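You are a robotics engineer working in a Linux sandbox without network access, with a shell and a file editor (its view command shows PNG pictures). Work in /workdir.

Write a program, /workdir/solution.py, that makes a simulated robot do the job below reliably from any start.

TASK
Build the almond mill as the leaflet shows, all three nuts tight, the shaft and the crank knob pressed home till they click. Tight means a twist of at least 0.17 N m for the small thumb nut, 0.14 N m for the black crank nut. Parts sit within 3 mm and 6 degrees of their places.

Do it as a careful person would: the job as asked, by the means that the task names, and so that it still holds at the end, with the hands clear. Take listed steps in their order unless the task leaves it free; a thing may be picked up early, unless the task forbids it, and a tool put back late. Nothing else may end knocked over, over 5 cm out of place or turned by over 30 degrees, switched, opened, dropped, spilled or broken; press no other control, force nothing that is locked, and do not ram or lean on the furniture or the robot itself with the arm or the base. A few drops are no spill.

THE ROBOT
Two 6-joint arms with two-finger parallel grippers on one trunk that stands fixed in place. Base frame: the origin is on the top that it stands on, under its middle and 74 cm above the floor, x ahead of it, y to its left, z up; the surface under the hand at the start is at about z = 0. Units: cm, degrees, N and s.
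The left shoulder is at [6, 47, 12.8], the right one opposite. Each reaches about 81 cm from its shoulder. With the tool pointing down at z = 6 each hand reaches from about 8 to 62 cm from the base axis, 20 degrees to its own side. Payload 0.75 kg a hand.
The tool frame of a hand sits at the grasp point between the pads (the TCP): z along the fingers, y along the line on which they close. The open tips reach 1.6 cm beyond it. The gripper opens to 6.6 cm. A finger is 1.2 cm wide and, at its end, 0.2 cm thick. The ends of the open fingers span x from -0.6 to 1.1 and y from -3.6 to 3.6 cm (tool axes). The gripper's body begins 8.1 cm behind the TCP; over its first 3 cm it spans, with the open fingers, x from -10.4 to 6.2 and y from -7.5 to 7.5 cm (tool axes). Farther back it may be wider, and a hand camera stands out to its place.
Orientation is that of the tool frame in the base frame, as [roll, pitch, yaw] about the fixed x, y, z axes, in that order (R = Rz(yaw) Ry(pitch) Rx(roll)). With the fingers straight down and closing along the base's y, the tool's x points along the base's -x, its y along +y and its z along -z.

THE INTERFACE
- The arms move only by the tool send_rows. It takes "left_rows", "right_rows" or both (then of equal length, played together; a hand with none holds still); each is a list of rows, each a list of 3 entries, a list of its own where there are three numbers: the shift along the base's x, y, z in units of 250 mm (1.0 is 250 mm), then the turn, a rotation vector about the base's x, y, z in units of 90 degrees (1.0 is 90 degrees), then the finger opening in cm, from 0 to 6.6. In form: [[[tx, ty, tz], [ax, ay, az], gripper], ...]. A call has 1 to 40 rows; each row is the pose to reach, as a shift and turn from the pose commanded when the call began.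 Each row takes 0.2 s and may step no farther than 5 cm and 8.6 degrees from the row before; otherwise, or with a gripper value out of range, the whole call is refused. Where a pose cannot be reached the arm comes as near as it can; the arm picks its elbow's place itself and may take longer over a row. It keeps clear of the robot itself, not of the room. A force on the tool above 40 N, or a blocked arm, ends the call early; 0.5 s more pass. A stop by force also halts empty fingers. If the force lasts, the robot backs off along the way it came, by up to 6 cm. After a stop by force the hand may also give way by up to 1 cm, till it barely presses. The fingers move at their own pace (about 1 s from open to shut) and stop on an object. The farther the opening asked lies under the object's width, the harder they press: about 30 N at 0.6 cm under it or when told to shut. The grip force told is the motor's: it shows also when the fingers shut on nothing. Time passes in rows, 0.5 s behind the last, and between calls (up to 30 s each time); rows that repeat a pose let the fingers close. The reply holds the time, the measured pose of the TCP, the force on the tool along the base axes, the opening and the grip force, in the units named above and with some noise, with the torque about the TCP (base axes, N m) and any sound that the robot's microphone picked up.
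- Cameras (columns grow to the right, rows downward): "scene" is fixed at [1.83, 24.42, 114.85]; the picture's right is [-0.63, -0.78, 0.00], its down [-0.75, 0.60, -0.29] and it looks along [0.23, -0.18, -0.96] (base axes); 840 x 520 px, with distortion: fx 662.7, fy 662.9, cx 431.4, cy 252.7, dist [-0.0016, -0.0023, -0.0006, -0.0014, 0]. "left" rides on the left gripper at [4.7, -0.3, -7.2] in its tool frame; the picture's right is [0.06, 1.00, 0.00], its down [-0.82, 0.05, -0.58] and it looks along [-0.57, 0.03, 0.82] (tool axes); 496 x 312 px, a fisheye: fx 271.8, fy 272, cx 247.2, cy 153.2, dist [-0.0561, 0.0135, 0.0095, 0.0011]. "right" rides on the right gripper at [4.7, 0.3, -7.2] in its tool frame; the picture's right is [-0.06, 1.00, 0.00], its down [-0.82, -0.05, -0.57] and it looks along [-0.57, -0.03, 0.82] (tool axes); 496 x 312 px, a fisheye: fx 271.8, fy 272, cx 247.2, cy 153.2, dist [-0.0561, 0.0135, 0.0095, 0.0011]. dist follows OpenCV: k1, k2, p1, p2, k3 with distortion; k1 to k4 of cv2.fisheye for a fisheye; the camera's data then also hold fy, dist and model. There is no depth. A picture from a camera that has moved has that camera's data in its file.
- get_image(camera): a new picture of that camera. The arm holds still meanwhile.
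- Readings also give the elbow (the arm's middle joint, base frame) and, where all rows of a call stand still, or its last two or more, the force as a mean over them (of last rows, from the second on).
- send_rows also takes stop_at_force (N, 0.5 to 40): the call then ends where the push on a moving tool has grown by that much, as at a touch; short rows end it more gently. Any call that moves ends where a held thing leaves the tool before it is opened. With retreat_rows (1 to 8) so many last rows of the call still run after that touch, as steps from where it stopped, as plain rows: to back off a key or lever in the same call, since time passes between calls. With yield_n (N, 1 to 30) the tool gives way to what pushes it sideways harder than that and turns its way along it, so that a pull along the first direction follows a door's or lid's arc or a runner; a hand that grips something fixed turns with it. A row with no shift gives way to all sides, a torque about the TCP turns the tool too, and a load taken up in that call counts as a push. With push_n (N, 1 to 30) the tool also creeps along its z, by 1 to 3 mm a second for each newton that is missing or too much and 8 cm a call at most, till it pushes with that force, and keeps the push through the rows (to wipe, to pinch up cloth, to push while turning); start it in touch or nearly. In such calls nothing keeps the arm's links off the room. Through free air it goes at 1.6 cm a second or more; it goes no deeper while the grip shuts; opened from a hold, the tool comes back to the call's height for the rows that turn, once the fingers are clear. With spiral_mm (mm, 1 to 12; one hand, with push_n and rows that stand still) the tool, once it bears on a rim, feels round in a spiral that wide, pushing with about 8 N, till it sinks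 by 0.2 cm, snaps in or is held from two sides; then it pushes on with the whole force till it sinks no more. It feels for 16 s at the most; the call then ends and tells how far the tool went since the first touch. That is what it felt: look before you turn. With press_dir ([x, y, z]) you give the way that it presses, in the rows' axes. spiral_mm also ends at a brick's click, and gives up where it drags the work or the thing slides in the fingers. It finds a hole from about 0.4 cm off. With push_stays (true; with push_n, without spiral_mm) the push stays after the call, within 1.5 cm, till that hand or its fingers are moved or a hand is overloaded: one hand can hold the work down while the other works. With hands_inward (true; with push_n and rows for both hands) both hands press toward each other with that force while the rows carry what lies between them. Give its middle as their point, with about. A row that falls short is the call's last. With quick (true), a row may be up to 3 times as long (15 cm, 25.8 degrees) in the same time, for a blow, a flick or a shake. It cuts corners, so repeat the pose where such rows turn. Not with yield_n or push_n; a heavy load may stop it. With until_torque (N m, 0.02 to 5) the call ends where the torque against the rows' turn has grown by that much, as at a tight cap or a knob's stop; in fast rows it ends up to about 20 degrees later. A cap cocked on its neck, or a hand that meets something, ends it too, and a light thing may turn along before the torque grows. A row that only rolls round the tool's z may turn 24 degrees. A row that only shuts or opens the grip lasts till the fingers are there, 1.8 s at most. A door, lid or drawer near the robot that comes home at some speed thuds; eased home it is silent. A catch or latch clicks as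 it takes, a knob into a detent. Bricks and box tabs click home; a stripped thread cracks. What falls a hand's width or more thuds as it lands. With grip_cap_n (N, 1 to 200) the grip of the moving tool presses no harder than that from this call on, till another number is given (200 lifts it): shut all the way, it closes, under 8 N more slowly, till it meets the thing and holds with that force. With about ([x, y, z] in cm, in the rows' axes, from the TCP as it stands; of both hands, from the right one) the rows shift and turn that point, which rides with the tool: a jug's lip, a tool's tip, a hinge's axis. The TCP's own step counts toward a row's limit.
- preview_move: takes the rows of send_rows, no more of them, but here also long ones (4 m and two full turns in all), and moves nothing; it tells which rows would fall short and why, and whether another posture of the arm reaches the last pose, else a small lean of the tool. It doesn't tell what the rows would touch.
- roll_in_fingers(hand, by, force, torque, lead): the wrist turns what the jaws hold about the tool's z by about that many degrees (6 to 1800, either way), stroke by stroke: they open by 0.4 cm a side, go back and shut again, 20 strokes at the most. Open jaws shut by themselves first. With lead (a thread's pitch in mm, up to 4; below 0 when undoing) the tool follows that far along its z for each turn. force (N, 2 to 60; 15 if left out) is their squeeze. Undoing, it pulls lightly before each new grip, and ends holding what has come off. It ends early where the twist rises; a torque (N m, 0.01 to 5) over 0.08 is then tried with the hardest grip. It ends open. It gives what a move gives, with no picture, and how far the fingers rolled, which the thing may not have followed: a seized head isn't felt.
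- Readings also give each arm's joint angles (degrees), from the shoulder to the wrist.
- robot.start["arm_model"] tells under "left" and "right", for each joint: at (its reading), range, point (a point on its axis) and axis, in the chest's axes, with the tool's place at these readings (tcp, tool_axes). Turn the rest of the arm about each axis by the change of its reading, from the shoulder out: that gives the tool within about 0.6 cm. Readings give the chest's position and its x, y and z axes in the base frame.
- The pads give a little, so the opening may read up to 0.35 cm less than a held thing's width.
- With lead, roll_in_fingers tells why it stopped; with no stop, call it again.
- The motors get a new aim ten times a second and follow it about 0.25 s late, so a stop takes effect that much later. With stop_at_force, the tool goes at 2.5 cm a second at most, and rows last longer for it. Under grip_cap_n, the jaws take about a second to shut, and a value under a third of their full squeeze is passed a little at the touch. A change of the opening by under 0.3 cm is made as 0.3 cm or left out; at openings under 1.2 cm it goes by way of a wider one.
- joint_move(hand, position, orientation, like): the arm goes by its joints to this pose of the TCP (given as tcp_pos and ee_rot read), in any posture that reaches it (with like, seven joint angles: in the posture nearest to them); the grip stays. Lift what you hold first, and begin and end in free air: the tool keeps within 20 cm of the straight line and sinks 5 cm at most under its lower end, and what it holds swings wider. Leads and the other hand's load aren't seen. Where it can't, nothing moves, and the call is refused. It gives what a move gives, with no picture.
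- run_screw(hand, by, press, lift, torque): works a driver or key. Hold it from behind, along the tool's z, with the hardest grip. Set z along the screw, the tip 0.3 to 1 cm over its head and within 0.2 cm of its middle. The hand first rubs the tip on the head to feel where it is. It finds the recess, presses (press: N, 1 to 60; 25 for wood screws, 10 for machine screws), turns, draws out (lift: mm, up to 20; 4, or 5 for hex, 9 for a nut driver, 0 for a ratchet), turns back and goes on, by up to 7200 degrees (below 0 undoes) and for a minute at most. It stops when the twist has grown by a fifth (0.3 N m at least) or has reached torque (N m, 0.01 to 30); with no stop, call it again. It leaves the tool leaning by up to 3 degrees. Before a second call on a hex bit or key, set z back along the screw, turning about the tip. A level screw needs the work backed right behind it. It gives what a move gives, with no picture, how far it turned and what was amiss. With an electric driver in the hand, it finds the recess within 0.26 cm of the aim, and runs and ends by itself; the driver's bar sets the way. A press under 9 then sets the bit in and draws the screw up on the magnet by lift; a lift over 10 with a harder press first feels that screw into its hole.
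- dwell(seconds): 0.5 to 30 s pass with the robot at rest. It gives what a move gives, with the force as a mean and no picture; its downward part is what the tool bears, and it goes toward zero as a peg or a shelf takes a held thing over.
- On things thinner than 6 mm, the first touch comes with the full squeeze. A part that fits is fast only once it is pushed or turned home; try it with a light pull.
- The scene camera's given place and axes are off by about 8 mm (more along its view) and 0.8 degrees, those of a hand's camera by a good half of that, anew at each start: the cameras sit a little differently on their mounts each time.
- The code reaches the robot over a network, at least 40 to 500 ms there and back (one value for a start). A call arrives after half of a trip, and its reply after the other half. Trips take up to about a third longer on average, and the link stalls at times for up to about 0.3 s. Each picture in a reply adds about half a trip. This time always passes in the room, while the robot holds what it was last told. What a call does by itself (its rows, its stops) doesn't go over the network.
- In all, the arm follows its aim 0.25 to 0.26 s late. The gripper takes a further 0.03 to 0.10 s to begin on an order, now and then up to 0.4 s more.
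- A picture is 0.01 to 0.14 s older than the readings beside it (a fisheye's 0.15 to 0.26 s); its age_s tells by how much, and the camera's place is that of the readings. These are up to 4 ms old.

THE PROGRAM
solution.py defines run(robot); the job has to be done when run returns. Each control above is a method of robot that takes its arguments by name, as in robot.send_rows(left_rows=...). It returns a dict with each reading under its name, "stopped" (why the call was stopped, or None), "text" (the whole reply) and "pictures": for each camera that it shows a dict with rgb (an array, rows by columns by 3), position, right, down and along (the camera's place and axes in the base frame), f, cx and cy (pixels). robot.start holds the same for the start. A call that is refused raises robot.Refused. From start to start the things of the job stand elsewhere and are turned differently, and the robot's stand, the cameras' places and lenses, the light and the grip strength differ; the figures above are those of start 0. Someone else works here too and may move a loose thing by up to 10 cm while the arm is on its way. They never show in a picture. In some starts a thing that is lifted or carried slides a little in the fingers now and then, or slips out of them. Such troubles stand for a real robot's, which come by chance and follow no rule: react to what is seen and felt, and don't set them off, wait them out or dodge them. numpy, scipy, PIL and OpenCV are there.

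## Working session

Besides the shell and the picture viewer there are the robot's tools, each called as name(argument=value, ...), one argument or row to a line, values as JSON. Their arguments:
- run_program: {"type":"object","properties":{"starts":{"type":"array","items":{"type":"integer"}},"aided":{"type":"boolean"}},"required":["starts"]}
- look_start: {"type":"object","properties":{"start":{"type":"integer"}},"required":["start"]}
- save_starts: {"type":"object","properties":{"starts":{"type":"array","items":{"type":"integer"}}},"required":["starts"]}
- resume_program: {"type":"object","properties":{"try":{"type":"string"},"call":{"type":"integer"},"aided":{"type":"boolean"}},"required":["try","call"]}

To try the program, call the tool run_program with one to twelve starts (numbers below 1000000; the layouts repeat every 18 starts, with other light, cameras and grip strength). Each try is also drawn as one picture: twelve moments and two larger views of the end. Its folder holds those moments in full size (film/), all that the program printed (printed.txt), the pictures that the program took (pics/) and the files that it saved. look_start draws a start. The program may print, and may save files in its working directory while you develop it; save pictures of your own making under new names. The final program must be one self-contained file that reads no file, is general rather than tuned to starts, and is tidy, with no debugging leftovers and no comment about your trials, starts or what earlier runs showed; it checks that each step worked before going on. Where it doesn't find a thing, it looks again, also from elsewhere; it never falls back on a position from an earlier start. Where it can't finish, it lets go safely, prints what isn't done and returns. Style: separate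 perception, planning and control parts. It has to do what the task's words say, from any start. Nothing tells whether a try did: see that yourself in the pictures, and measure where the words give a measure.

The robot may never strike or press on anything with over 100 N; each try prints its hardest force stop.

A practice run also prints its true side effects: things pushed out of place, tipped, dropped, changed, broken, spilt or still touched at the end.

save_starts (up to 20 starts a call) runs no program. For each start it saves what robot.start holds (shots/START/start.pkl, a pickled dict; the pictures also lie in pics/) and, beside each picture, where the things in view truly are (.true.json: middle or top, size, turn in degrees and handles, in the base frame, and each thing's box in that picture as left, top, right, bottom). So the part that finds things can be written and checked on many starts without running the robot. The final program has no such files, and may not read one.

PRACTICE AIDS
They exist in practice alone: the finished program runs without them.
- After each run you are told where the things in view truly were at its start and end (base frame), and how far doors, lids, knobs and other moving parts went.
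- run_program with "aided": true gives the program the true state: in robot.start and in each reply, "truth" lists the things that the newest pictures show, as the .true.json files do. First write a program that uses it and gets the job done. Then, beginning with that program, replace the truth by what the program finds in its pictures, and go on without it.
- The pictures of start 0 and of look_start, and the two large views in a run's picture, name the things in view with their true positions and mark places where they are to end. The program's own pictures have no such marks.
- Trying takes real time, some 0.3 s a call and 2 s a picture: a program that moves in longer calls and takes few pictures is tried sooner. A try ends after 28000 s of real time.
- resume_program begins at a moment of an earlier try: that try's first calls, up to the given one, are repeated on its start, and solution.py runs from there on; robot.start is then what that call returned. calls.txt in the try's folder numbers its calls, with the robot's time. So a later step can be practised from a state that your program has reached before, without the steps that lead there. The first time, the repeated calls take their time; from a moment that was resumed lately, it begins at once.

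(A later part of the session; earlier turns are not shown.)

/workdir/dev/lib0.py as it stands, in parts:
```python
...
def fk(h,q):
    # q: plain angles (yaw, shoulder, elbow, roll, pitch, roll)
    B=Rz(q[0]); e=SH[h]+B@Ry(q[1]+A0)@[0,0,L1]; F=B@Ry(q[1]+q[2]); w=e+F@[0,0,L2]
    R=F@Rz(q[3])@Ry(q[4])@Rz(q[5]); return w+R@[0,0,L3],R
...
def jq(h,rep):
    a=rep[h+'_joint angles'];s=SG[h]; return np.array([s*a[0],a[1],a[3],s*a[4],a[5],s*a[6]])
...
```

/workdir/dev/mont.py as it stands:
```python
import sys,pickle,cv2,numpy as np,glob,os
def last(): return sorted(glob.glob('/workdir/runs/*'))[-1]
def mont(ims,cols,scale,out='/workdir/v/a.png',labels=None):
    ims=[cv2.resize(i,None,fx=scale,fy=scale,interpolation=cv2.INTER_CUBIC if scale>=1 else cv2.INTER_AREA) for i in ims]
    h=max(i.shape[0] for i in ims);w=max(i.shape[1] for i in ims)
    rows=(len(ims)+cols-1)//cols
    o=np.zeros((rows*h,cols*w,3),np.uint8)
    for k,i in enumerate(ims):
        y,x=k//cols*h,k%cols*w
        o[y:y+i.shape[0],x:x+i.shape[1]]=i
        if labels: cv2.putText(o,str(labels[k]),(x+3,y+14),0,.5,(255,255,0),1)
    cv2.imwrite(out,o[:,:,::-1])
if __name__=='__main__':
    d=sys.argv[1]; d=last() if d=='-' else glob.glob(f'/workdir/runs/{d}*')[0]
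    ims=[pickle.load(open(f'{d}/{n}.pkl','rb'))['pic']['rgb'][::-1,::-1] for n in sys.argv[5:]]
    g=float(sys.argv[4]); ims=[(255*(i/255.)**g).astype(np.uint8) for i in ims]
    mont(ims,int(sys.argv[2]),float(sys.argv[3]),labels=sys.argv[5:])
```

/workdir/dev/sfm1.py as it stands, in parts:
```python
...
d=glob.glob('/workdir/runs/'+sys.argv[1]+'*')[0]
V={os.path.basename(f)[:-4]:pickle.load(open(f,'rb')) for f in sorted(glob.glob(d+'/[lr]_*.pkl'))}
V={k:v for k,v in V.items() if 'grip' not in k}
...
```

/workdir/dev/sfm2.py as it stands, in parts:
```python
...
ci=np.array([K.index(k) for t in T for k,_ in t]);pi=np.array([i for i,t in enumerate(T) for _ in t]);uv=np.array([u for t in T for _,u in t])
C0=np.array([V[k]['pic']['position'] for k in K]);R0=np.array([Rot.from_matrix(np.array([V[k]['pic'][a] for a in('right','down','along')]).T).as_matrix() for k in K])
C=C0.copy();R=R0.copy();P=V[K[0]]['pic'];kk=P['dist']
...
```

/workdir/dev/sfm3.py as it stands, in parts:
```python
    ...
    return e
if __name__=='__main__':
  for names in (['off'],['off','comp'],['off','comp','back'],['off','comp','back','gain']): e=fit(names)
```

View /workdir/v/a.png

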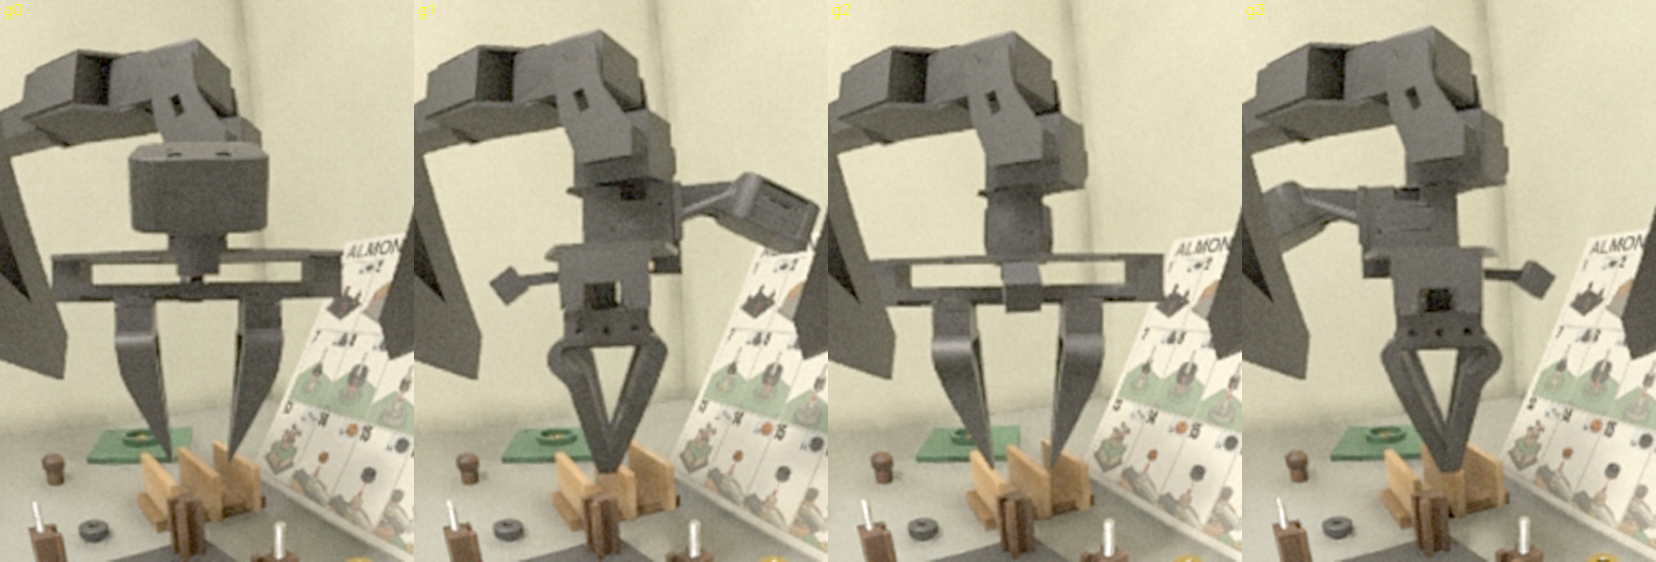

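```bash
cd /workdir/dev; cat > servofit.py <<'E'
from lib0 import *
import glob,sys
from scipy.optimize import least_squares
np.set_printoptions(precision=2,suppress=True,linewidth=170,sign=' ',floatmode='fixed')
log=pickle.load(open('/workdir/runs/006_start0/servo.pkl','rb'))
for i,(qc,r) in enumerate(log):
    q=jq('left',r);p,R=fk('left',q);pc,Rc=fk('left',qc)
    if i<30 or 36<i<62: print('%2d'%i,'%.2f'%qc[0],qc-q,pc-r['left_tcp_pos'],Rot.from_matrix(Rc@R.T).as_rotvec(degrees=True),p-r['left_tcp_pos'])
E
python3 servofit.py
```

```text
 0 -51.91 [-0.21 -0.15  1.24  0.10 -1.69 -0.11] [-0.09 -0.16 -0.56] [-0.41 -0.45 -0.10] [-0.05  0.01 -0.04]
 1 -51.91 [-0.21 -0.15  1.04  0.10 -1.49 -0.21] [-0.07 -0.18 -0.43] [-0.41 -0.45 -0.01] [-0.03 -0.01 -0.01]
 2 -51.91 [-0.21 -0.15  1.04  0.10 -1.49 -0.21] [-0.06 -0.18 -0.36] [-0.41 -0.45 -0.01] [-0.02 -0.01  0.06]
 3 -49.91 [ 0.19  0.05  0.94  0.30 -1.09 -0.11] [ 0.20  0.20 -0.54] [ 0.12 -0.30  0.22] [ 0.02  0.03 -0.01]
 4 -49.91 [ 0.19  0.05  0.84  0.20 -1.19 -0.11] [ 0.19  0.12 -0.45] [-0.10 -0.35  0.23] [-0.02  0.03  0.03]
 5 -53.91 [-0.01 -1.45 -0.16 -0.30 -1.49 -0.11] [ 0.18 -0.37  1.31] [-2.68 -1.58  0.15] [ 0.01  0.05 -0.04]
 6 -53.91 [-0.01 -1.45  0.34 -0.20 -1.49 -0.01] [ 0.12 -0.27  1.06] [-2.22 -1.37  0.05] [ 0.03 -0.01 -0.01]
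 7 -49.91 [ 0.09  0.05  0.94  0.20 -1.09  0.09] [ 0.09  0.11 -0.56] [ 0.04 -0.20 -0.06] [-0.01  0.01 -0.03]
 8 -49.91 [ 0.09 -0.15  0.94  0.20 -1.29 -0.11] [ 0.10  0.07 -0.42] [-0.25 -0.48  0.13] [-0.04  0.02 -0.05]
 9 -51.91 [-0.21 -1.65  0.44 -0.00 -1.79 -0.51] [ 0.07 -0.40  1.10] [-2.35 -1.87  0.30] [-0.03  0.00 -0.01]
10 -51.91 [-0.21 -1.45  0.44 -0.00 -1.49 -0.41] [ 0.02 -0.31  0.95] [-1.96 -1.55  0.20] [-0.02  0.01 -0.00]
11 -51.91 [-0.21 -1.45  0.44 -0.00 -1.49 -0.41] [ 0.02 -0.30  0.92] [-1.96 -1.55  0.20] [-0.02  0.02 -0.03]
12 -51.76 [-0.06 -1.30  0.59  0.15 -1.44 -0.26] [ 0.14 -0.12  0.69] [-1.59 -1.45  0.19] [ 0.01  0.04 -0.06]
13 -51.61 [ 0.09 -1.05  0.74  0.10 -1.59 -0.11] [ 0.22 -0.11  0.48] [-1.43 -1.26  0.18] [ 0.00 -0.01  0.02]
14 -51.46 [ 0.24 -0.90  0.89  0.05 -1.64  0.04] [ 0.23  0.01  0.25] [-1.26 -1.06  0.18] [-0.05  0.02 -0.01]
15 -51.31 [ 0.39 -0.75  1.04  0.10 -1.79  0.19] [ 0.36  0.07  0.05] [-1.12 -1.00  0.17] [-0.03 -0.01 -0.00]
16 -51.16 [ 0.44 -0.60  1.09  0.05 -1.44  0.04] [ 0.34  0.21 -0.06] [-0.71 -0.63  0.38] [ 0.02  0.01  0.02]
17 -51.01 [ 0.39 -0.45  1.04  0.20 -1.59 -0.11] [ 0.38  0.19 -0.19] [-0.65 -0.79  0.46] [ 0.00  0.04 -0.00]
18 -50.86 [ 0.34 -0.30  0.79  0.35 -1.14 -0.16] [ 0.34  0.19 -0.15] [-0.28 -0.69  0.45] [-0.01 -0.01  0.02]
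19 -50.71 [ 0.29 -0.15  0.94 -0.00 -1.39 -0.21] [ 0.27  0.06 -0.32] [-0.46 -0.39  0.47] [ 0.03 -0.01  0.06]
20 -50.56 [ 0.34 -0.10  0.89  0.05 -1.24 -0.06] [ 0.31  0.19 -0.43] [-0.32 -0.33  0.37] [ 0.05  0.05 -0.04]
21 -50.41 [ 0.39 -0.05  1.04  0.20 -1.39 -0.11] [ 0.33  0.22 -0.50] [-0.18 -0.41  0.44] [ 0.01  0.02  0.01]
22 -50.26 [ 0.44 -0.10  0.89 -0.05 -1.44 -0.06] [ 0.33  0.16 -0.40] [-0.53 -0.38  0.46] [-0.00  0.05 -0.00]
23 -50.11 [ 0.39 -0.05  0.74  0.10 -1.09 -0.11] [ 0.29  0.18 -0.38] [-0.24 -0.34  0.45] [-0.01  0.01 -0.02]
24 -49.96 [ 0.24 -0.20  0.89  0.25 -1.34  0.04] [ 0.27  0.09 -0.29] [-0.34 -0.60  0.12] [ 0.00 -0.02  0.02]
25 -49.81 [ 0.29 -0.05  0.64  0.40 -1.19 -0.01] [ 0.36  0.15 -0.30] [-0.21 -0.69  0.20] [-0.01  0.01  0.00]
26 -49.66 [ 0.34  0.10  0.79 -0.05 -1.14 -0.16] [ 0.25  0.14 -0.46] [-0.22 -0.14  0.46] [ 0.03  0.03  0.04]
27 -49.51 [ 0.39  0.05  0.84  0.10 -1.29 -0.01] [ 0.31  0.18 -0.47] [-0.24 -0.33  0.33] [-0.01  0.03  0.02]
28 -49.36 [ 0.34 -0.00  0.99  0.25 -1.34 -0.16] [ 0.30  0.21 -0.52] [-0.10 -0.43  0.40] [ 0.01  0.01  0.00]
29 -49.51 [ 0.19 -0.35  0.84  0.10 -1.99 -0.31] [ 0.37 -0.14 -0.18] [-1.07 -1.08  0.40] [ 0.02 -0.01  0.03]
37 -30.43 [ 0.87  0.23  1.18  0.03 -2.47 -0.18] [ 0.26  0.19 -0.48] [-0.72 -0.80  0.67] [-0.00 -0.01 -0.02]
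38 -30.43 [ 0.87  0.33  1.08 -0.07 -2.27 -0.08] [ 0.27  0.16 -0.46] [-0.65 -0.60  0.65] [ 0.03 -0.04  0.02]
39 -30.43 [ 0.77  0.33  0.98 -0.07 -2.27  0.02] [ 0.28  0.15 -0.42] [-0.65 -0.71  0.46] [ 0.01  0.02 -0.01]
40 -28.43 [ 0.17  1.33  0.98  1.13 -2.07 -1.08] [ 0.20  0.17 -0.86] [ 0.42 -0.07  0.32] [ 0.03  0.01 -0.01]
41 -28.43 [ 0.17  1.23  0.98  0.83 -2.27 -1.08] [ 0.23  0.07 -0.76] [ 0.03 -0.19  0.41] [ 0.04  0.01  0.03]
42 -32.43 [-0.23  0.13  0.08  0.13 -2.37 -0.68] [ 0.44 -0.46  0.29] [-1.48 -1.67  0.03] [-0.03  0.03 -0.06]
43 -32.43 [-0.13  0.13  0.28  0.13 -2.27 -0.48] [ 0.38 -0.41  0.15] [-1.21 -1.46 -0.03] [-0.01 -0.03 -0.04]
44 -28.43 [ 0.97  0.93  1.18  0.53 -2.17  0.12] [ 0.14  0.38 -0.81] [ 0.29 -0.18  0.27] [-0.04 -0.01 -0.00]
45 -28.43 [ 0.87  0.83  1.08  0.43 -2.17  0.02] [ 0.19  0.31 -0.68] [ 0.07 -0.30  0.30] [-0.01  0.00  0.02]
46 -30.43 [-0.13  0.03  0.08  0.23 -2.37 -0.68] [ 0.52 -0.45  0.28] [-1.39 -1.86  0.05] [-0.02 -0.01 -0.05]
47 -30.43 [-0.03  0.13  0.28  0.23 -2.37 -0.58] [ 0.47 -0.36  0.18] [-1.19 -1.61  0.06] [-0.00 -0.01  0.03]
48 -30.43 [-0.03  0.13  0.28  0.23 -2.37 -0.58] [ 0.45 -0.35  0.15] [-1.19 -1.61  0.06] [-0.02  0.00 -0.00]
49 -30.28 [ 0.12  0.48  0.43  0.68 -2.02 -0.73] [ 0.39 -0.10 -0.16] [-0.46 -1.08  0.21] [-0.01 -0.00 -0.01]
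50 -30.13 [ 0.27  0.63  0.58  0.33 -1.97 -0.38] [ 0.28 -0.02 -0.35] [-0.40 -0.67  0.19] [-0.03  0.03 -0.02]
51 -29.98 [ 0.42  0.78  0.73  0.78 -1.92 -0.63] [ 0.28  0.14 -0.50] [ 0.02 -0.54  0.39] [-0.03  0.00 -0.01]
52 -29.83 [ 0.37  0.93  0.88  0.63 -2.07 -0.78] [ 0.24  0.11 -0.64] [-0.09 -0.31  0.50] [ 0.00  0.00 -0.00]
53 -29.68 [ 0.12  1.08  0.83  0.58 -2.02 -0.73] [ 0.17  0.01 -0.72] [-0.03 -0.17  0.23] [-0.02  0.02 -0.03]
54 -29.53 [ 0.27  1.13  0.88  0.63 -1.87 -0.78] [ 0.19  0.08 -0.75] [ 0.11  0.02  0.42] [ 0.03 -0.03  0.01]
55 -29.38 [ 0.22  1.08  0.93  1.08 -2.22 -1.33] [ 0.26  0.11 -0.69] [ 0.04 -0.40  0.62] [-0.01 -0.01  0.01]
56 -29.23 [ 0.37  1.03  0.88  0.53 -2.17 -0.68] [ 0.20  0.07 -0.68] [-0.13 -0.28  0.42] [-0.03 -0.01 -0.01]
57 -29.08 [ 0.12  1.08  0.73  0.88 -2.02 -1.03] [ 0.28  0.06 -0.63] [ 0.03 -0.36  0.36] [ 0.03  0.03 -0.02]
58 -28.93 [ 0.27  0.93  0.88  0.63 -2.17 -0.98] [ 0.25  0.07 -0.62] [-0.23 -0.38  0.54] [ 0.03  0.02  0.01]
59 -28.78 [ 0.12  0.98  0.93  0.88 -2.22 -0.93] [ 0.18  0.07 -0.68] [ 0.01 -0.45  0.23] [-0.03  0.02 -0.02]
60 -28.63 [ 0.27  1.13  0.88  0.63 -2.07 -0.78] [ 0.22  0.08 -0.69] [ 0.01 -0.15  0.37] [ 0.03  0.00  0.03]
61 -28.48 [ 0.12  1.18  0.83  0.48 -2.12 -0.53] [ 0.14 -0.06 -0.70] [-0.04 -0.15  0.04] [-0.03 -0.03  0.02]
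```

```bash
mkdir -p /workdir/dev/src; cd /workdir/dev/src; cat > 00_geometry.py <<'E'
"""Builds the almond mill of the leaflet with two soft arms and their hand cameras.

The file has five parts: geometry and models, perception, planning, control, and the job.
Lengths are in cm, angles in degrees, and poses are 4 x 4 matrices in the robot's base frame.
"""
import itertools
from dataclasses import dataclass, field
from functools import cached_property

import cv2
import numpy as np
from scipy.optimize import least_squares, linear_sum_assignment
from scipy.spatial import ConvexHull
from scipy.spatial.transform import Rotation

# ======================================================================================
# GEOMETRY AND MODELS
# ======================================================================================

HANDS = ("left", "right")
UP = np.array([0.0, 0.0, 1.0])
DOWN = np.diag([-1.0, 1.0, -1.0, 1.0])


def shift(x=0.0, y=0.0, z=0.0):
    pose = np.eye(4)
    pose[:3, 3] = x, y, z
    return pose


def _turn(angle, i, j):
    pose = np.eye(4)
    c, s = np.cos(np.radians(angle)), np.sin(np.radians(angle))
    pose[i, i], pose[i, j], pose[j, i], pose[j, j] = c, -s, s, c
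    return pose


def turn_x(angle):
    return _turn(angle, 1, 2)


def turn_y(angle):
    return _turn(angle, 2, 0)


def turn_z(angle):
    return _turn(angle, 0, 1)


def make_pose(position, rotation):
    pose = np.eye(4)
    pose[:3, :3], pose[:3, 3] = rotation, position
    return pose


def inverse(pose):
    return make_pose(-pose[:3, :3].T @ pose[:3, 3], pose[:3, :3].T)


def apply(pose, points):
    return np.asarray(points, float) @ pose[:3, :3].T + pose[:3, 3]


def twist(six):
    """The pose made of a shift and a rotation vector."""
    return make_pose(six[:3], cv2.Rodrigues(np.radians(np.asarray(six[3:], float)))[0])


def rotation_between(start, end):
    return Rotation.from_matrix(end[:3, :3] @ start[:3, :3].T).as_rotvec(degrees=True)


def blend(start, end, share):
    turned = twist([0, 0, 0, *(rotation_between(start, end) * share)]) @ start
    return make_pose(start[:3, 3] + share * (end[:3, 3] - start[:3, 3]), turned[:3, :3])


def raised(pose, height):
    return shift(z=height) @ pose


def heading(vector):
    return float(np.degrees(np.arctan2(vector[1], vector[0])))


def yaw_of(pose):
    return heading(pose[:3, 0])


def tilt_of(pose):
    return float(np.degrees(np.arccos(np.clip(pose[2, 2], -1, 1))))


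def upright(position, yaw=0.0):
    return shift(*position) @ turn_z(yaw)


def wrap(angle, period=360.0):
    return (angle + period / 2) % period - period / 2


def norm(vectors):
    return np.linalg.norm(vectors, axis=-1)


def unit(vectors):
    return vectors / np.maximum(norm(vectors), 1e-9)[..., None]


def flat_distance(a, b):
    return float(norm(a[:2, 3] - b[:2, 3]))


def circle(radius, count, z=0.0):
    angles = np.arange(count) * 2 * np.pi / count
    return np.c_[radius * np.cos(angles), radius * np.sin(angles), np.full(count, z)]


E
cat > 10_solids.py <<'E'
class Prism:
    """A polygon drawn up from one height to another, with round holes (x, y, radius)."""

    def __init__(self, corners, bottom, top, holes=()):
        self.corners = np.array(corners, float)
        self.bottom, self.top, self.holes = bottom, top, holes
        self.sides = np.roll(self.corners, -1, 0) - self.corners

    def edges(self, eye, spacing):
        """Points along the edges, and the edges' directions there."""
        lines, rings = [], []
        for corner, side in zip(self.corners, self.sides):
            lines.append(((*corner, self.bottom), (*corner, self.top)))
            lines += [((*corner, z), (*(corner + side), z)) for z in (self.bottom, self.top)]
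        for x, y, radius in self.holes:
            rings += [((x, y, z), radius) for z in (self.bottom, self.top)]
        return _sample_edges(lines, rings, spacing)

    def crossings(self, origins, rays):
        """Distances at which the rays meet each face; NaN where they miss it."""
        offset = self.corners[None] - origins[:, None, :2]
        across = rays[:, 0:1] * self.sides[:, 1] - rays[:, 1:2] * self.sides[:, 0] + 1e-12
        far = (offset[..., 0] * self.sides[:, 1] - offset[..., 1] * self.sides[:, 0]) / across
        along = (offset[..., 0] * rays[:, 1:2] - offset[..., 1] * rays[:, 0:1]) / across
        z = origins[:, 2:] + far * rays[:, 2:]
        hit = (along >= 0) & (along <= 1) & (z >= self.bottom) & (z <= self.top)
        found = [np.where(hit, far, np.nan)]
        for level in (self.bottom, self.top):
            far = (level - origins[:, 2:]) / (rays[:, 2:] + 1e-12)
            inside = self._covers(origins[:, :2] + far * rays[:, :2])
            found.append(np.where(inside[:, None], far, np.nan))
        return np.hstack(found)

    def _covers(self, points):
        offset = points[:, None] - self.corners[None]
        share = offset[..., 1] / (self.sides[:, 1] + 1e-12)
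        crossed = (share >= 0) & (share < 1) & (offset[..., 0] < share * self.sides[:, 0])
        inside = crossed.sum(1) % 2 == 1
        for x, y, radius in self.holes:
            inside &= norm(points - (x, y)) > radius
        return inside

    def hull(self):
        return np.array([(*c, z) for c in self.corners for z in (self.bottom, self.top)])


class Lathe:
    """A closed profile of (radius, height) points, turned about an upright axis."""

    def __init__(self, profile, x=0.0, y=0.0):
        self.profile = np.array(profile, float)
        self.centre = np.array([x, y, 0.0])
        self.steps = np.roll(self.profile, -1, 0) - self.profile

    def edges(self, eye, spacing):
        """Points along the rims and along the outline seen from the eye, with directions."""
        eye = eye - self.centre
        lines = []
        for (r, z), (dr, dz) in zip(self.profile, self.steps):
            if abs(dz) < 0.1 or r + dr / 2 < 0.01:
                continue
            cosine = (r + dr / dz * (eye[2] - z)) / max(norm(eye[:2]), 1e-6)
            for side in (-1, 1) if abs(cosine) < 1 else ():
                angle = np.arctan2(eye[1], eye[0]) + side * np.arccos(cosine)
                out = np.array([np.cos(angle), np.sin(angle), 0.0])
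                start = self.centre + out * r + UP * z
                lines.append((start, start + out * dr + UP * dz))
        rings = [(self.centre + UP * z, r) for r, z in self.profile if r > 0]
        return _sample_edges(lines, rings, spacing)

    def crossings(self, origins, rays):
        """Distances at which the rays meet each face; NaN where they miss it."""
        origins = origins - self.centre
        found = []
        for (r, z), (dr, dz) in zip(self.profile, self.steps):
            if r + dr / 2 < 0.01:
                continue
            if abs(dz) < 1e-6:
                far = (z - origins[:, 2]) / (rays[:, 2] + 1e-12)
                share = (norm(origins[:, :2] + far[:, None] * rays[:, :2]) - r) / dr
                found.append(np.where((share >= 0) & (share <= 1), far, np.nan))
                continue
            radius, growth = r + dr / dz * (origins[:, 2] - z), dr / dz * rays[:, 2]
            a = (rays[:, :2] ** 2).sum(1) - growth ** 2 + 1e-12
            b = (rays[:, :2] * origins[:, :2]).sum(1) - radius * growth
            square = b * b - a * ((origins[:, :2] ** 2).sum(1) - radius ** 2)
            for sign in (-1, 1):
                far = (sign * np.sqrt(np.abs(square)) - b) / a
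                share = (origins[:, 2] + far * rays[:, 2] - z) / dz
                found.append(np.where((square > 0) & (share >= 0) & (share <= 1), far, np.nan))
        return np.array(found).T

    def hull(self):
        return np.vstack([circle(r, 12, z) for r, z in self.profile]) + self.centre


def _sample_edges(lines, rings, spacing):
    points, directions = [], []
    for start, end in np.array(lines, float).reshape(-1, 2, 3):
        count = max(1, int(norm(end - start) / spacing))
        points.append(start + (end - start) * ((np.arange(count) + 0.5) / count)[:, None])
        directions.append(np.tile(unit(end - start), (count, 1)))
    for centre, radius in rings:
        out = circle(1.0, max(8, int(2 * np.pi * radius / spacing)))
        points.append(centre + out * radius)
        directions.append(np.c_[-out[:, 1], out[:, 0], out[:, 2]])
    return np.vstack(points), np.vstack(directions)


def block(x0, x1, y0, y1, bottom, top, holes=()):
    return Prism([(x0, y0), (x1, y0), (x1, y1), (x0, y1)], bottom, top, holes)


class Shape:
    """Solids that make up one part; its origin is in the middle of its foot."""

    def __init__(self, *solids):
        self.solids = solids
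        self.hull = np.vstack([solid.hull() for solid in solids])
        self.low, self.high = self.hull.min(0), self.hull.max(0)
        self.middle = (self.low + self.high) / 2
        self.radius = float(norm(self.hull[:, :2]).max())
        self.height = float(self.high[2])

    def edges(self, eye, spacing):
        points, directions = zip(*(solid.edges(eye, spacing) for solid in self.solids))
        return np.vstack(points), np.vstack(directions)

    def hides(self, points, eye):
        """Which of the points the shape keeps from the eye's sight."""
        rays, reach = unit(eye - points), norm(eye - points)
        hidden = np.zeros(len(points), bool)
        near = norm(np.cross(self.middle - points, rays)) < norm(self.high - self.middle)
        for solid in self.solids:
            test = np.flatnonzero(near & ~hidden)
            if len(test):
                far = solid.crossings(points[test], rays[test])
                hidden[test] = ((far > 0.06) & (far < reach[test, None])).any(1)
        return hidden


E
cat > 15_arm.py <<'E'
class Kinematics:
    """One arm's geometry. Its six angles: waist, shoulder, elbow, roll, pitch and twist."""

    def __init__(self, model, chest):
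        points, at = np.array(model["point"]), model["at"]
        self.sign = float(np.sign(model["axis"][0][2]))
        self.shoulder = points[1] + chest
        upper = points[3] - points[1]
        self.upper, self.fore = norm(upper), norm(points[5] - points[3])
        self.hand = norm(np.array(model["tcp"]) - points[5])
        outward = turn_z(self.sign * at[0])[:3, 0]
        self.crook = heading((upper[2], upper @ outward)) - at[1]
        self.limits = np.array(model["range"])[[0, 1, 3, 4, 5, 6]]

    def angles(self, readings):
        sign = self.sign
        return np.array(readings)[[0, 1, 3, 4, 5, 6]] * (sign, 1, 1, sign, 1, sign)

    def elbow(self, angles):
        lean = turn_z(angles[0]) @ turn_y(angles[1] + self.crook)
        return self.shoulder + lean[:3, 2] * self.upper

    def forward(self, angles):
        forearm = turn_z(angles[0]) @ turn_y(angles[1] + angles[2]) @ shift(z=self.fore)
        wrist = turn_z(angles[3]) @ turn_y(angles[4]) @ turn_z(angles[5])
        return shift(*self.elbow(angles)) @ forearm @ wrist @ shift(z=self.hand)

    def solve(self, pose):
        """The angles for a tool pose, elbow up and wrist bent down; None out of reach."""
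        wrist = pose[:3, 3] - pose[:3, 2] * self.hand - self.shoulder
        span, a, b = norm(wrist), self.upper, self.fore
        if not 5 < span < a + b:
            return None
        waist, lean = heading(wrist), heading((wrist[2], norm(wrist[:2])))
        upper = lean - np.degrees(np.arccos((a * a + span * span - b * b) / (2 * a * span)))
        fore = lean + np.degrees(np.arccos((b * b + span * span - a * a) / (2 * b * span)))
        rest = (turn_z(waist) @ turn_y(fore))[:3, :3].T @ pose[:3, :3]
        return np.array([waist, upper - self.crook, fore - upper + self.crook,
                         heading(rest[:, 2]), tilt_of(rest), heading((-rest[2, 0], rest[2, 1]))])


# One finger in the tool's axes, with y counted outward from its pad: the blade and its root.
FINGER_BLADE = [(-0.35, 0, 1.6), (0.85, 0, 1.6), (-0.35, 0.15, 1.6), (0.85, 0.15, 1.6),
                (-2.6, 0.4, -4.2), (-2.6, 2.5, -4.2), (2.6, 0.35, -3.0), (2.6, 2.3, -3.0)]
FINGER_ROOT = [(x, y, z) for y in (0.4, 2.55)
               for x, z in ((2.6, -2.9), (3.3, -3.6), (3.45, -4.4), (2.6, -7.0), (-2.1, -7.0),
                            (-2.6, -4.2))]
FINGER_HULLS = [ConvexHull(points).equations for points in (FINGER_BLADE, FINGER_ROOT)]


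E
cat > 20_view.py <<'E'
# ======================================================================================
# PERCEPTION
# ======================================================================================

EDGE_BINS = 8


@dataclass
class Calibration:
    """How an arm's joints and its camera truly sit, against what is read."""

    kinematics: Kinematics = None
    joints: np.ndarray = field(default_factory=lambda: np.zeros(6))
    mount: np.ndarray = field(default_factory=lambda: np.zeros(6))

    def correction(self, angles):
        """The pose that takes the tool from where it is read to where it is."""
        if self.kinematics is None:
            return np.eye(4)
        forward = self.kinematics.forward
        return forward(angles + self.joints) @ inverse(forward(angles))


class View:
    """A picture, with the camera's place and, for a hand camera, the hand's state."""

    def __init__(self, picture, calibration, angles=None, read_tool=None, opening=None):
        self.rgb = picture["rgb"]
        self.size = np.array(self.rgb.shape[1::-1])
        self.focal = np.array([picture["f"], picture.get("fy", picture["f"])])
        self.centre = np.array([picture["cx"], picture["cy"]])
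        self.distortion = np.array(picture.get("dist", np.zeros(5)), float)
        self.fisheye = picture.get("model") == "fisheye"
        axes = np.array([picture[name] for name in ("right", "down", "along")]).T
        self.read_pose = make_pose(picture["position"], Rotation.from_matrix(axes).as_matrix())
        self.angles, self.read_tool, self.opening = angles, read_tool, opening
        self.calibrate(calibration)

    def calibrate(self, calibration):
        correction = calibration.correction(self.angles)
        self.pose = correction @ self.read_pose @ twist(calibration.mount)
        self.eye = self.pose[:3, 3]
        self.tool = None if self.read_tool is None else correction @ self.read_tool

    def project(self, points):
        local = (points - self.eye) @ self.pose[:3, :3]
        k = self.distortion
        if self.fisheye:
            radius = np.maximum(norm(local[..., :2]), 1e-9)
            angle = np.arctan2(radius, local[..., 2])
            scale = angle * np.polyval([*k[::-1], 1], angle ** 2) / radius
            return local[..., :2] * scale[..., None] * self.focal + self.centre
        flat = local[..., :2] / np.maximum(local[..., 2:], 1e-3)
        square = (flat ** 2).sum(-1, keepdims=True)
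        skew = 2 * (flat * k[[3, 2]]).sum(-1, keepdims=True)
        flat = flat * (1 + k[0] * square + k[1] * square ** 2 + skew) + square * k[[3, 2]]
        return flat * self.focal + self.centre

    def local_rays(self, pixels):
        flat = ((np.asarray(pixels, float) - self.centre) / self.focal).reshape(-1, 1, 2)
        lens = cv2.fisheye if self.fisheye else cv2
        flat = lens.undistortPoints(flat, np.eye(3), self.distortion).reshape(-1, 2)
        return unit(np.c_[flat, np.ones(len(flat))])

    def rays(self, pixels):
        return self.local_rays(pixels) @ self.pose[:3, :3].T

    def on_level(self, pixels, z):
        rays = self.rays(pixels)
        return self.eye + rays * ((z - self.eye[2]) / np.minimum(rays[:, 2:], -1e-3))

    def scale(self, point):
        """Pixels for each cm at that point."""
        return self.focal[0] / norm(point - self.eye)

    def behind_fingers(self, points, margin=0.08):
        hidden = np.zeros(len(points), bool)
        if self.tool is None:
            return hidden
        local = apply(inverse(self.tool), np.vstack([self.eye, points]))
        for side, planes in itertools.product((-1, 1), FINGER_HULLS):
            mirrored = local * (1, side, 1) - (0, self.opening / 2, 0)
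            heights = mirrored @ planes[:, :3].T + planes[:, 3] - margin
            slope = heights[1:] - heights[0] + 1e-12
            share = -heights[0] / slope
            enter = np.where(slope < 0, share, 0).max(1)
            leave = np.where(slope > 0, share, 1).min(1)
            hidden |= np.maximum(enter, 0) < np.minimum(leave, 1)
        return hidden

    def shows(self, points, margin=0.08):
        pixels = self.project(points)
        inside = ((pixels > 3) & (pixels < self.size - 4)).all(1)
        return inside & ~self.behind_fingers(points, margin)

    @cached_property
    def clear(self):
        """Mask of the pixels that the fingers leave free."""
        columns, rows = np.meshgrid(*(np.arange(1.5, n, 4) for n in self.size))
        points = self.eye + 30 * self.rays(np.c_[columns.ravel(), rows.ravel()])
        free = ~self.behind_fingers(points, 0.15).reshape(rows.shape)
        return cv2.resize(free.astype(np.float32), tuple(self.size)) > 0.9

    @cached_property
    def tones(self):
        """Log brightness and two log colour contrasts."""
        smooth = cv2.GaussianBlur(self.rgb.astype(np.float32), (0, 0), 0.7)
        red, green, blue = np.moveaxis(np.log(smooth + 20), 2, 0)
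        return np.dstack([(red + green + blue) / 3, red - green, (red + green) / 2 - blue])

    @cached_property
    def gradients(self):
        return [cv2.Scharr(self.tones, cv2.CV_32F, *order) / 32 for order in ((1, 0), (0, 1))]

    @cached_property
    def faint(self):
        """The edge strength that is hardly told from the picture's grain."""
        strength = np.sqrt(sum((g ** 2).sum(2) for g in self.gradients))
        return max(0.012, 3.0 * float(np.percentile(strength[self.clear], 35)))

    @cached_property
    def edge_maps(self):
        """For each direction across an edge, how surely one runs through or by each pixel."""
        gx, gy = self.gradients
        total = (gx ** 2 + gy ** 2).sum(2) + 1e-9
        maps = []
        for angle in np.arange(EDGE_BINS) * np.pi / EDGE_BINS:
            c, s = float(np.cos(angle)), float(np.sin(angle))
            power = ((c * gx + s * gy) ** 2).sum(2)
            line = np.zeros((5, 5), np.uint8)
            dx, dy = round(2 * c), round(2 * s)
            cv2.line(line, (2 - dx, 2 - dy), (2 + dx, 2 + dy), 1)
            crest = power / (cv2.dilate(power, line) + 1e-9)
            sharp = (np.sqrt(power) - np.sqrt(cv2.erode(power, line))) ** 2
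            sure = sharp / (sharp + self.faint ** 2 / 2) * crest ** 2 * (power / total) ** 3
            maps.append(np.maximum(sure, 0.7 * cv2.dilate(sure, np.ones((3, 3), np.uint8))))
        return np.array(maps)

    def edges_across(self, pixels, normals, reach):
        """Offsets along each normal at which edges cross it, and how sure each is."""
        steps = np.arange(-reach - 1, reach + 1.1, 0.5)
        spots = (pixels[:, None] + normals[:, None] * steps[:, None]).astype(np.float32)
        along = (normals[:, None, ::-1] * (1, -1)).astype(np.float32)
        slope = sum(cv2.remap(g, spots + along * k, None, cv2.INTER_CUBIC) * n[:, None, None]
                    for g, n in zip(self.gradients, normals.T) for k in (-1, 0, 1))
        strength = norm(slope) / 3
        before, here, after = strength[:, :-2], strength[:, 1:-1], strength[:, 2:]
        peak = (here >= before) & (here > after)
        between = (before - after) / np.minimum(before - 2 * here + after, -1e-9) / 4
        sure = here ** 2 / (here ** 2 + (1.5 * self.faint) ** 2)
        return steps[1:-1] + between * peak, sure * peak


@dataclass
class Outline:
    """The edges of a shape that a view shows: in the shape's axes and in the picture."""

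    points: np.ndarray
    pixels: np.ndarray
    normals: np.ndarray


def outline(view, shape, pose, others=(), spacing=3.0):
    """The edges in sight; others are (shape, pose) pairs that may stand before them."""
    eye = apply(inverse(pose), view.eye)
    points, directions = shape.edges(eye, spacing / view.scale(apply(pose, shape.middle)))
    placed = apply(pose, points)
    keep = np.flatnonzero(view.shows(placed))
    for body, place in ((shape, pose), *others):
        back = inverse(place)
        keep = keep[~body.hides(apply(back, placed[keep]), apply(back, view.eye))]
    pixels = view.project(placed[keep])
    along = unit(view.project(apply(pose, points[keep] + 0.01 * directions[keep])) - pixels)
    return Outline(points[keep], pixels, along[:, ::-1] * (1, -1))


def edge_support(view, edges, moves):
    """The share of an outline that lies on edges, for each move (moves x points x 2)."""
    angles = np.arctan2(edges.normals[:, 1], edges.normals[:, 0])
    bins = np.rint(angles / np.pi * EDGE_BINS).astype(int) % EDGE_BINS
    spots = np.clip(np.rint(edges.pixels + moves), 0, view.size - 1).astype(np.int32)
    return view.edge_maps[bins, spots[..., 1], spots[..., 0]].sum(-1) / (len(bins) + 8)


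def pixel_motion(view, edges, pose, pivot):
    """How each outline point moves in the picture with the six motions about a pivot."""
    local = apply(inverse(pivot) @ pose, edges.points)
    moved = [apply(pivot @ twist(step), local) for step in np.eye(6) * 1e-3]
    return (view.project(np.array(moved)) - edges.pixels) / 1e-3


@dataclass
class Fit:
    """A pose found in pictures: the share of its edges seen there, and their number."""

    pose: np.ndarray
    support: float
    count: int


def refine(views, shape, pose, freedom, others=(), pivot=None, reach=4.0, carried=False):
    """Draws a shape onto the nearest edges of the views.

    freedom: how far the pose may be off, along and about the axes of the pivot, which is given
    in the shape's axes. A carried shape's pose is given in the tool's axes.
    """
    pivot = np.eye(4) if pivot is None else pivot
    stiffness = 1 / np.maximum(np.array(freedom, float), 1e-4) ** 2
    total, support, count = np.zeros(6), 0.0, 0
    for widths in ((reach / 2, reach / 3, reach / 4), (1.0, 0.8, 0.7), (0.7, 0.6, 0.6)):
        rows = []
        for view in views:
            placed = view.tool @ pose if carried else pose
            edges = outline(view, shape, placed, others)
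            if len(edges.points):
                motion = pixel_motion(view, edges, placed, placed @ pivot)
                rows.append(((motion * edges.normals).sum(2).T,
                             *view.edges_across(edges.pixels, edges.normals, np.ceil(reach))))
        if not rows:
            return Fit(pose, 0.0, 0)
        slopes, offsets, sure = (np.vstack(column) for column in zip(*rows))
        step = np.zeros(6)
        for width in np.repeat(widths, 3):
            belief = sure * np.exp(-0.5 * ((offsets - (slopes @ step)[:, None]) / width) ** 2)
            seen = belief.sum(1)
            aim = (belief * offsets).sum(1) / (seen + 1e-9)
            weighted = slopes.T * (seen / (seen + 0.25))
            step = np.linalg.solve(weighted @ slopes + np.diag(stiffness),
                                   weighted @ aim - stiffness * total)
        pose = pose @ pivot @ twist(step) @ inverse(pivot)
        total += step
        near = np.abs(offsets - (slopes @ step)[:, None]) < 1.1
        count = len(slopes)
        support = float((sure * near).max(1).sum() / (count + 8))
    return Fit(pose, support, count)


E
cat > ../load.py <<'E'
import os
os.environ.setdefault('OMP_NUM_THREADS','1')
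import glob,pickle,sys,time,json
exec(compile(''.join(open(f).read() for f in sorted(glob.glob('/workdir/dev/src/*.py'))),'/workdir/dev/all.py','exec'))
open('/workdir/dev/all.py','w').write(''.join(open(f).read() for f in sorted(glob.glob('/workdir/dev/src/*.py'))))
from mont import mont
np.set_printoptions(precision=2,suppress=True,linewidth=170)
ST=pickle.load(open('/workdir/shots/0/start.pkl','rb'))
KIN={h:Kinematics(ST['arm_model'][h],np.array([0,0,12.8])) for h in HANDS}
def rundir(d): return sorted(glob.glob('/workdir/runs/*'))[-1] if d=='-' else glob.glob(f'/workdir/runs/{d}_*')[0]
def oldview(run,name,cal=None):
    d=pickle.load(open(f'{rundir(run)}/{name}.pkl','rb'));h=d['cam']
    if h=='scene': return View(d['pic'],Calibration())
    q=KIN[h].angles(d[h+'_joint angles'])
    v=View(d['pic'],cal[h] if cal else Calibration(KIN[h]),q,make_pose(d[h+'_tcp_pos'],KIN[h].forward(q)[:3,:3]),d[h+'_gripper_width']);v.hand=h;v.name=name
    return v
def overlay(v,items,z=3,crop=None,gamma=.6,others=(),pad=12,size=None):
    im=(255*(v.rgb/255.)**gamma).astype(np.uint8);P=[]
    for sh,T in items: P.append(outline(v,sh,T,[o for o in list(items)+list(others) if o[1] is not T],spacing=3).pixels)
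    x0=y0=0
    if crop is not None:
        a=v.project(apply(items[crop][1],items[crop][0].hull));c=(a.min(0)+a.max(0))/2;r=min((a.max(0)-a.min(0)).max()/2+pad,156)
        x0,y0=np.clip(c-r,0,v.size-2*r).astype(int);im=im[y0:y0+int(2*r),x0:x0+int(2*r)]
        if size: z=size/im.shape[0]
    im=cv2.resize(im,None,fx=z,fy=z,interpolation=cv2.INTER_CUBIC)
    for p,col in zip(P,itertools.cycle([(255,0,0),(0,255,255),(255,0,255),(0,0,255)])):
        for u in p: cv2.circle(im,tuple(np.rint(((u-(x0,y0)+.5)*z-.5)*8).astype(int).tolist()),5,col,-1,cv2.LINE_AA,3)
    return im[::-1,::-1] if v.fisheye else im
E
cd ..; cat > cal0.py <<'E'
from load import *
T=pickle.load(open('tracks005.pkl','rb'))
K=sorted({k for t in T for k,_ in t});V=[oldview('005',k) for k in K]
ci=np.array([K.index(k) for t in T for k,_ in t]);pi=np.array([i for i,t in enumerate(T) for _ in t]);L=V[0].local_rays([u for t in T for _,u in t])
w=np.ones(len(ci))
def res(x):
    cal={h:Calibration(KIN[h],x[i*12:i*12+6],x[i*12+6:i*12+12]) for i,h in enumerate(HANDS)}
    for v in V: v.calibrate(cal[v.hand])
    P=np.array([v.pose for v in V])[ci];d=np.einsum('nij,nj->ni',P[:,:3,:3],L);o=P[:,:3,3]
    M=(np.eye(3)-d[:,:,None]*d[:,None])*(w**2)[:,None,None];A=np.zeros((len(T),3,3));b=np.zeros((len(T),3))
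    np.add.at(A,pi,M);np.add.at(b,pi,np.einsum('nij,nj->ni',M,o));X=np.linalg.solve(A+1e-12*np.eye(3),b[...,None])[...,0]
    return (unit(X[pi]-o)-d)*272,X,cal
x=np.zeros(24)
for sc in (20,10,5,3,2,1,1,.7,.7,.7,.7):
    r=res(x)[0];w=1/np.sqrt(1+(r**2).sum(1)/sc**2);r=res(x)[0]
    J=np.array([((res(x+e*1e-3)[0]-r)*w[:,None]).ravel()/1e-3 for e in np.eye(24)]).T
    ok=abs(J).max(1)<100
    x-=np.linalg.solve(J[ok].T@J[ok]+np.eye(24),J[ok].T@(r*w[:,None]).ravel()[ok]+x)
r,X,cal=res(x);print(np.median(norm(r)));print(x.reshape(4,6))
pickle.dump({h:(c.joints,c.mount) for h,c in cal.items()},open('cal0.pkl','wb'))
E
python3 cal0.py
```

```text
0.34207338185847225
[[ 0.71 -0.16 -0.15 -1.35  0.77  0.53]
 [-0.21  0.46 -1.04 -0.36 -0.36  0.77]
 [ 0.71 -0.26  0.11 -1.12 -0.9   1.02]
 [ 0.53 -0.09  0.1  -0.01 -0.55  0.62]]
```

```bash
cd /workdir/dev; cat > dims.py <<'E'
from load import *
cal={h:Calibration(KIN[h],*c) for h,c in pickle.load(open('/workdir/dev/cal0.pkl','rb')).items()}
def base(a=7.8,t=1.4,i=4.2,o=6.2,g0=4.7,g1=5.7,gd=4.8,h=6.6,sr=.3,s=5.4,sh=8.9):
    back=[(i,i),(g0,i),(g0,gd),(g1,gd),(g1,i),(o,i),(o,o),(i,o),(i,g1),(gd,g1),(gd,g0),(i,g0)]
    front=back[:8]
    P=[Prism(np.array(back if sy>0 else front)*(sx,sy),t,h) for sx in(-1,1) for sy in(-1,1)]
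    return Shape(block(-a,a,-a,a,0,t),*P,*[Lathe([(0,h),(sr,h),(sr,sh),(0,sh)],k*s,k*s) for k in(-1,1)])
def drawer(w=3.8,wi=3.3,y0=-4.0,y1=6.3,yi=5.8,h=4.4,f=.4,fw=4.1,fy=-4.7,fh=4.7):
    return Shape(Prism([(-w,y0),(-wi,y0),(-wi,yi),(wi,yi),(wi,y0),(w,y0),(w,y1),(-w,y1)],0,h),block(-fw,fw,fy,y0,0,fh),block(-wi,wi,y0,yi,0,f))
def deck(a=6.7,t=.8,s=5.4,hr=.38,ro=2.85,ri=2.4,h=1.6,rl=1.9,br=.8,bi=.46,bh=2.2):
    return Shape(block(-a,a,-a,a,0,t,[(s,s,hr),(-s,-s,hr),(0,0,rl)]),Lathe([(ri,t),(ro,t),(ro,h),(ri,h)]),Lathe([(bi,t),(br,t),(br,bh),(bi,bh)]))
def nut(r=1.25,h=1.5,n=.5,rn=.7,b=.33): return Shape(Lathe([(b,0),(rn,0),(rn,n),(r,n),(r,h),(b,h)]))
def bnut(r=1.45,h=1.5,n=.5,rn=.7,b=.4): return nut(r,h,n,rn,b)
def bush(r=1.2,h=1.5,n=.7,rn=.7,b=.46): return nut(r,h,n,rn,b)
def cone(r=1.42,h=2.1,n=1.2,rn=.9,b=.47): return Shape(Lathe([(b,0),(r,0),(rn,n),(rn,h),(b,h)]))
def ring(r=2.3,h=2.2,b=1.75): return Shape(Lathe([(b,0),(r,0),(r,h),(b,h)]))
def spacer(r=1.1,h=.8,b=.47): return ring(r,h,b)
def worm(r=1.05,h=2.2,b=.47,rt=.85,n=1.9): return Shape(Lathe([(b,0.1),(r,0.1),(r,n),(rt,h),(b,h)]))
def knob(r=1.4,h=4,rn=1.05,n=1.5,a=2.2,c=3.3,rt=.9): return Shape(Lathe([(0,0),(rn,0),(rn,n),(r,a),(r,c),(rt,h),(0,h)]))
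def disc(r=1.55,t=.4,rp=.33,h=1.2): return Shape(Lathe([(0,0),(r,0),(r,t),(rp,t),(rp,h),(0,h)]))
def hopper(r=4.6,h=4.8,ri=4.25,a=4.2,rn=2.75,n=1.4,b=2.4,ni=1.4,ai=4.2): return Shape(Lathe([(b,0),(rn,0),(rn,n),(r,a),(r,h),(ri,h),(ri,ai),(b,ni)]))
def bridge(l=5.3,w=1.2,h=1.3,u=.6,li=4.75,b=.78): return Shape(block(-l,l,-w,w,u,h,[(0,0,b)]),block(-l,-li,-w,w,0,u),block(li,l,-w,w,0,u))
def crank(r=1.15,h=1.,b=.47,l=7.85,w=.75,t=.7,p=7.1,rp=.4,ph=2.25): return Shape(Lathe([(b,0),(r,0),(r,h),(b,h)]),block(.9,l,-w,w,0,t),Lathe([(0,t),(rp,t),(rp,ph),(0,ph)],p,0))
def panel(l=4.7,w=.4,h=5.): return Shape(block(-l,l,-w,w,0,h))
J=dict(base=(base,'l',35.1,9.7,-81),drawer=(drawer,'l',14.6,11.1,-176),deck=(deck,'l',44.7,48.4,-112),nut=(nut,'l',22.8,31.7,0),bnut=(bnut,'l',32.3,23.8,0),bush=(bush,'l',49.2,7.3,0),knob=(knob,'l',32,39.5,0),
 cone=(cone,'r',42.8,-15.3,0),ring=(ring,'r',15.8,-8.7,0),spacer=(spacer,'r',18.5,-27.5,0),worm=(worm,'r',24.7,-25.8,0),disc=(disc,'r',28.6,-11,0),hopper=(hopper,'r',53.8,-20.3,0),bridge=(bridge,'r',39.4,-25.7,146),crank=(crank,'r',17.25,-1.3,178))
ALL=[oldview('005',os.path.basename(f)[:-4],cal) for f in sorted(glob.glob(rundir('005')+'/[lr]_*.pkl'))]
def fitdims(fn,T,V,fixed=(),others=(),search=True):
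    import inspect
    names=list(inspect.signature(fn).parameters);x0=np.r_[np.zeros(4),fn.__defaults__];x=x0.copy()
    if search:
        g=np.arange(-1.5,1.51,.05);G=np.array(list(itertools.product(g,g)));S=0
        for v in V:
            e=outline(v,fn(),T)
            if len(e.points): m=pixel_motion(v,e,T,T)[:2];S=S+edge_support(v,e,np.einsum('gk,knd->gnd',G,m))
        T=T@shift(*G[S.argmax()])
    pose=lambda x:T@shift(*x[:3])@turn_z(x[3])
    st=np.r_[1,1,10,1,[1e8 if n in fixed else 30 for n in names]]
    for widths in ((2.5,2),(2,1.5),(1.5,1),(1,.7),(.7,.7)):
        rows=[];shapes=[(fn(*y[4:]),pose(y)) for y in [x]+[x+e*1e-5 for e in np.eye(len(x))]]
        for k,v in enumerate(V):
            sp=3/v.scale(T[:3,3]);sh,P=shapes[0];eye=apply(inverse(P),v.eye);pts,dirs=sh.edges(eye,sp);W=apply(P,pts)
            ok=v.shows(W,.15)&~sh.hides(pts,eye)
            if not ok.any(): continue
            u=v.project(W[ok]);n=unit(v.project(apply(P,pts+.01*dirs)[ok])-u)[:,::-1]*(1,-1)
            try: sl=np.array([((v.project(apply(P2,s2.edges(eye,sp)[0])[ok])-u)*n).sum(1)/1e-5 for s2,P2 in shapes[1:]]).T
            except IndexError: continue
            ex=np.zeros((len(n),2*len(V)));ex[:,2*k:2*k+2]=n
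            rows.append((np.c_[sl,ex],*v.edges_across(u,n,6)))
        sl,off,sure=(np.vstack(c) for c in zip(*rows));d=np.zeros(sl.shape[1]);st2=np.r_[st,np.full(2*len(V),3.)]
        for w in np.repeat(widths,5):
            b=sure*np.exp(-.5*((off-(sl@d)[:,None])/w)**2);s=b.sum(1);aim=(b*off).sum(1)/(s+1e-9);A=sl.T*(s/(s+.25))
            d=np.linalg.solve(A@sl+np.diag(st2),A@aim-st2*np.r_[x-x0,np.zeros(2*len(V))])
        x+=d[:len(x)]
    print(fn.__name__,len(V),pose(x)[:3,3],'%.1f'%yaw_of(pose(x)),' '.join('%s=%.2f'%a for a in zip(names,x[4:])),'| view shifts px %.2f'%d[len(x):].std())
    return fn(*x[4:]),pose(x)
if __name__=='__main__':
    ims=[]
    for n in sys.argv[3:]:
        fn,h,x,y,a=J[n];T=upright((x,y,0),a)
        V=[v for v in ALL if v.shows(apply(T,fn().middle)[None],.2)[0] and 'grip' not in v.name and (n!='drawer' or v.name in('l_drawer0','l_drawer1','l_drawer2','l_drawer3','l_drawer4') or v.name[:3]=='l_w')]
        V=sorted(V,key=lambda v:norm(v.eye-T[:3,3]))[:12]
        sh,P=fitdims(fn,T,V)
        V=sorted(V[:7],key=lambda v:unit(v.eye-T[:3,3])[2])
        ims+=[overlay(v,[(sh,P)],crop=0,size=int(sys.argv[2]),pad=6) for v in (V[0],V[-2])]
    mont(ims,int(sys.argv[1]),1)
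E
time python3 dims.py 3 540 base drawer deck
```

```text
base 12 [35.1   9.79  0.47] -80.8 a=7.70 t=1.24 i=4.32 o=6.26 g0=4.84 g1=5.76 gd=4.78 h=6.26 sr=0.30 s=5.49 sh=8.51 | view shifts px 0.33
drawer 12 [14.82 11.11  0.15] -176.0 w=3.84 wi=3.33 y0=-3.91 y1=6.29 yi=5.75 h=3.88 f=0.42 fw=4.33 fy=-4.73 fh=4.59 | view shifts px 0.25
deck 12 [44.46 48.56  0.24] -111.3 a=6.70 t=0.92 s=5.50 hr=0.32 ro=2.88 ri=2.35 h=2.06 rl=1.83 br=0.86 bi=0.41 bh=1.49 | view shifts px 0.17
real	0m14.745s
user	0m12.691s
sys	0m1.089s
```

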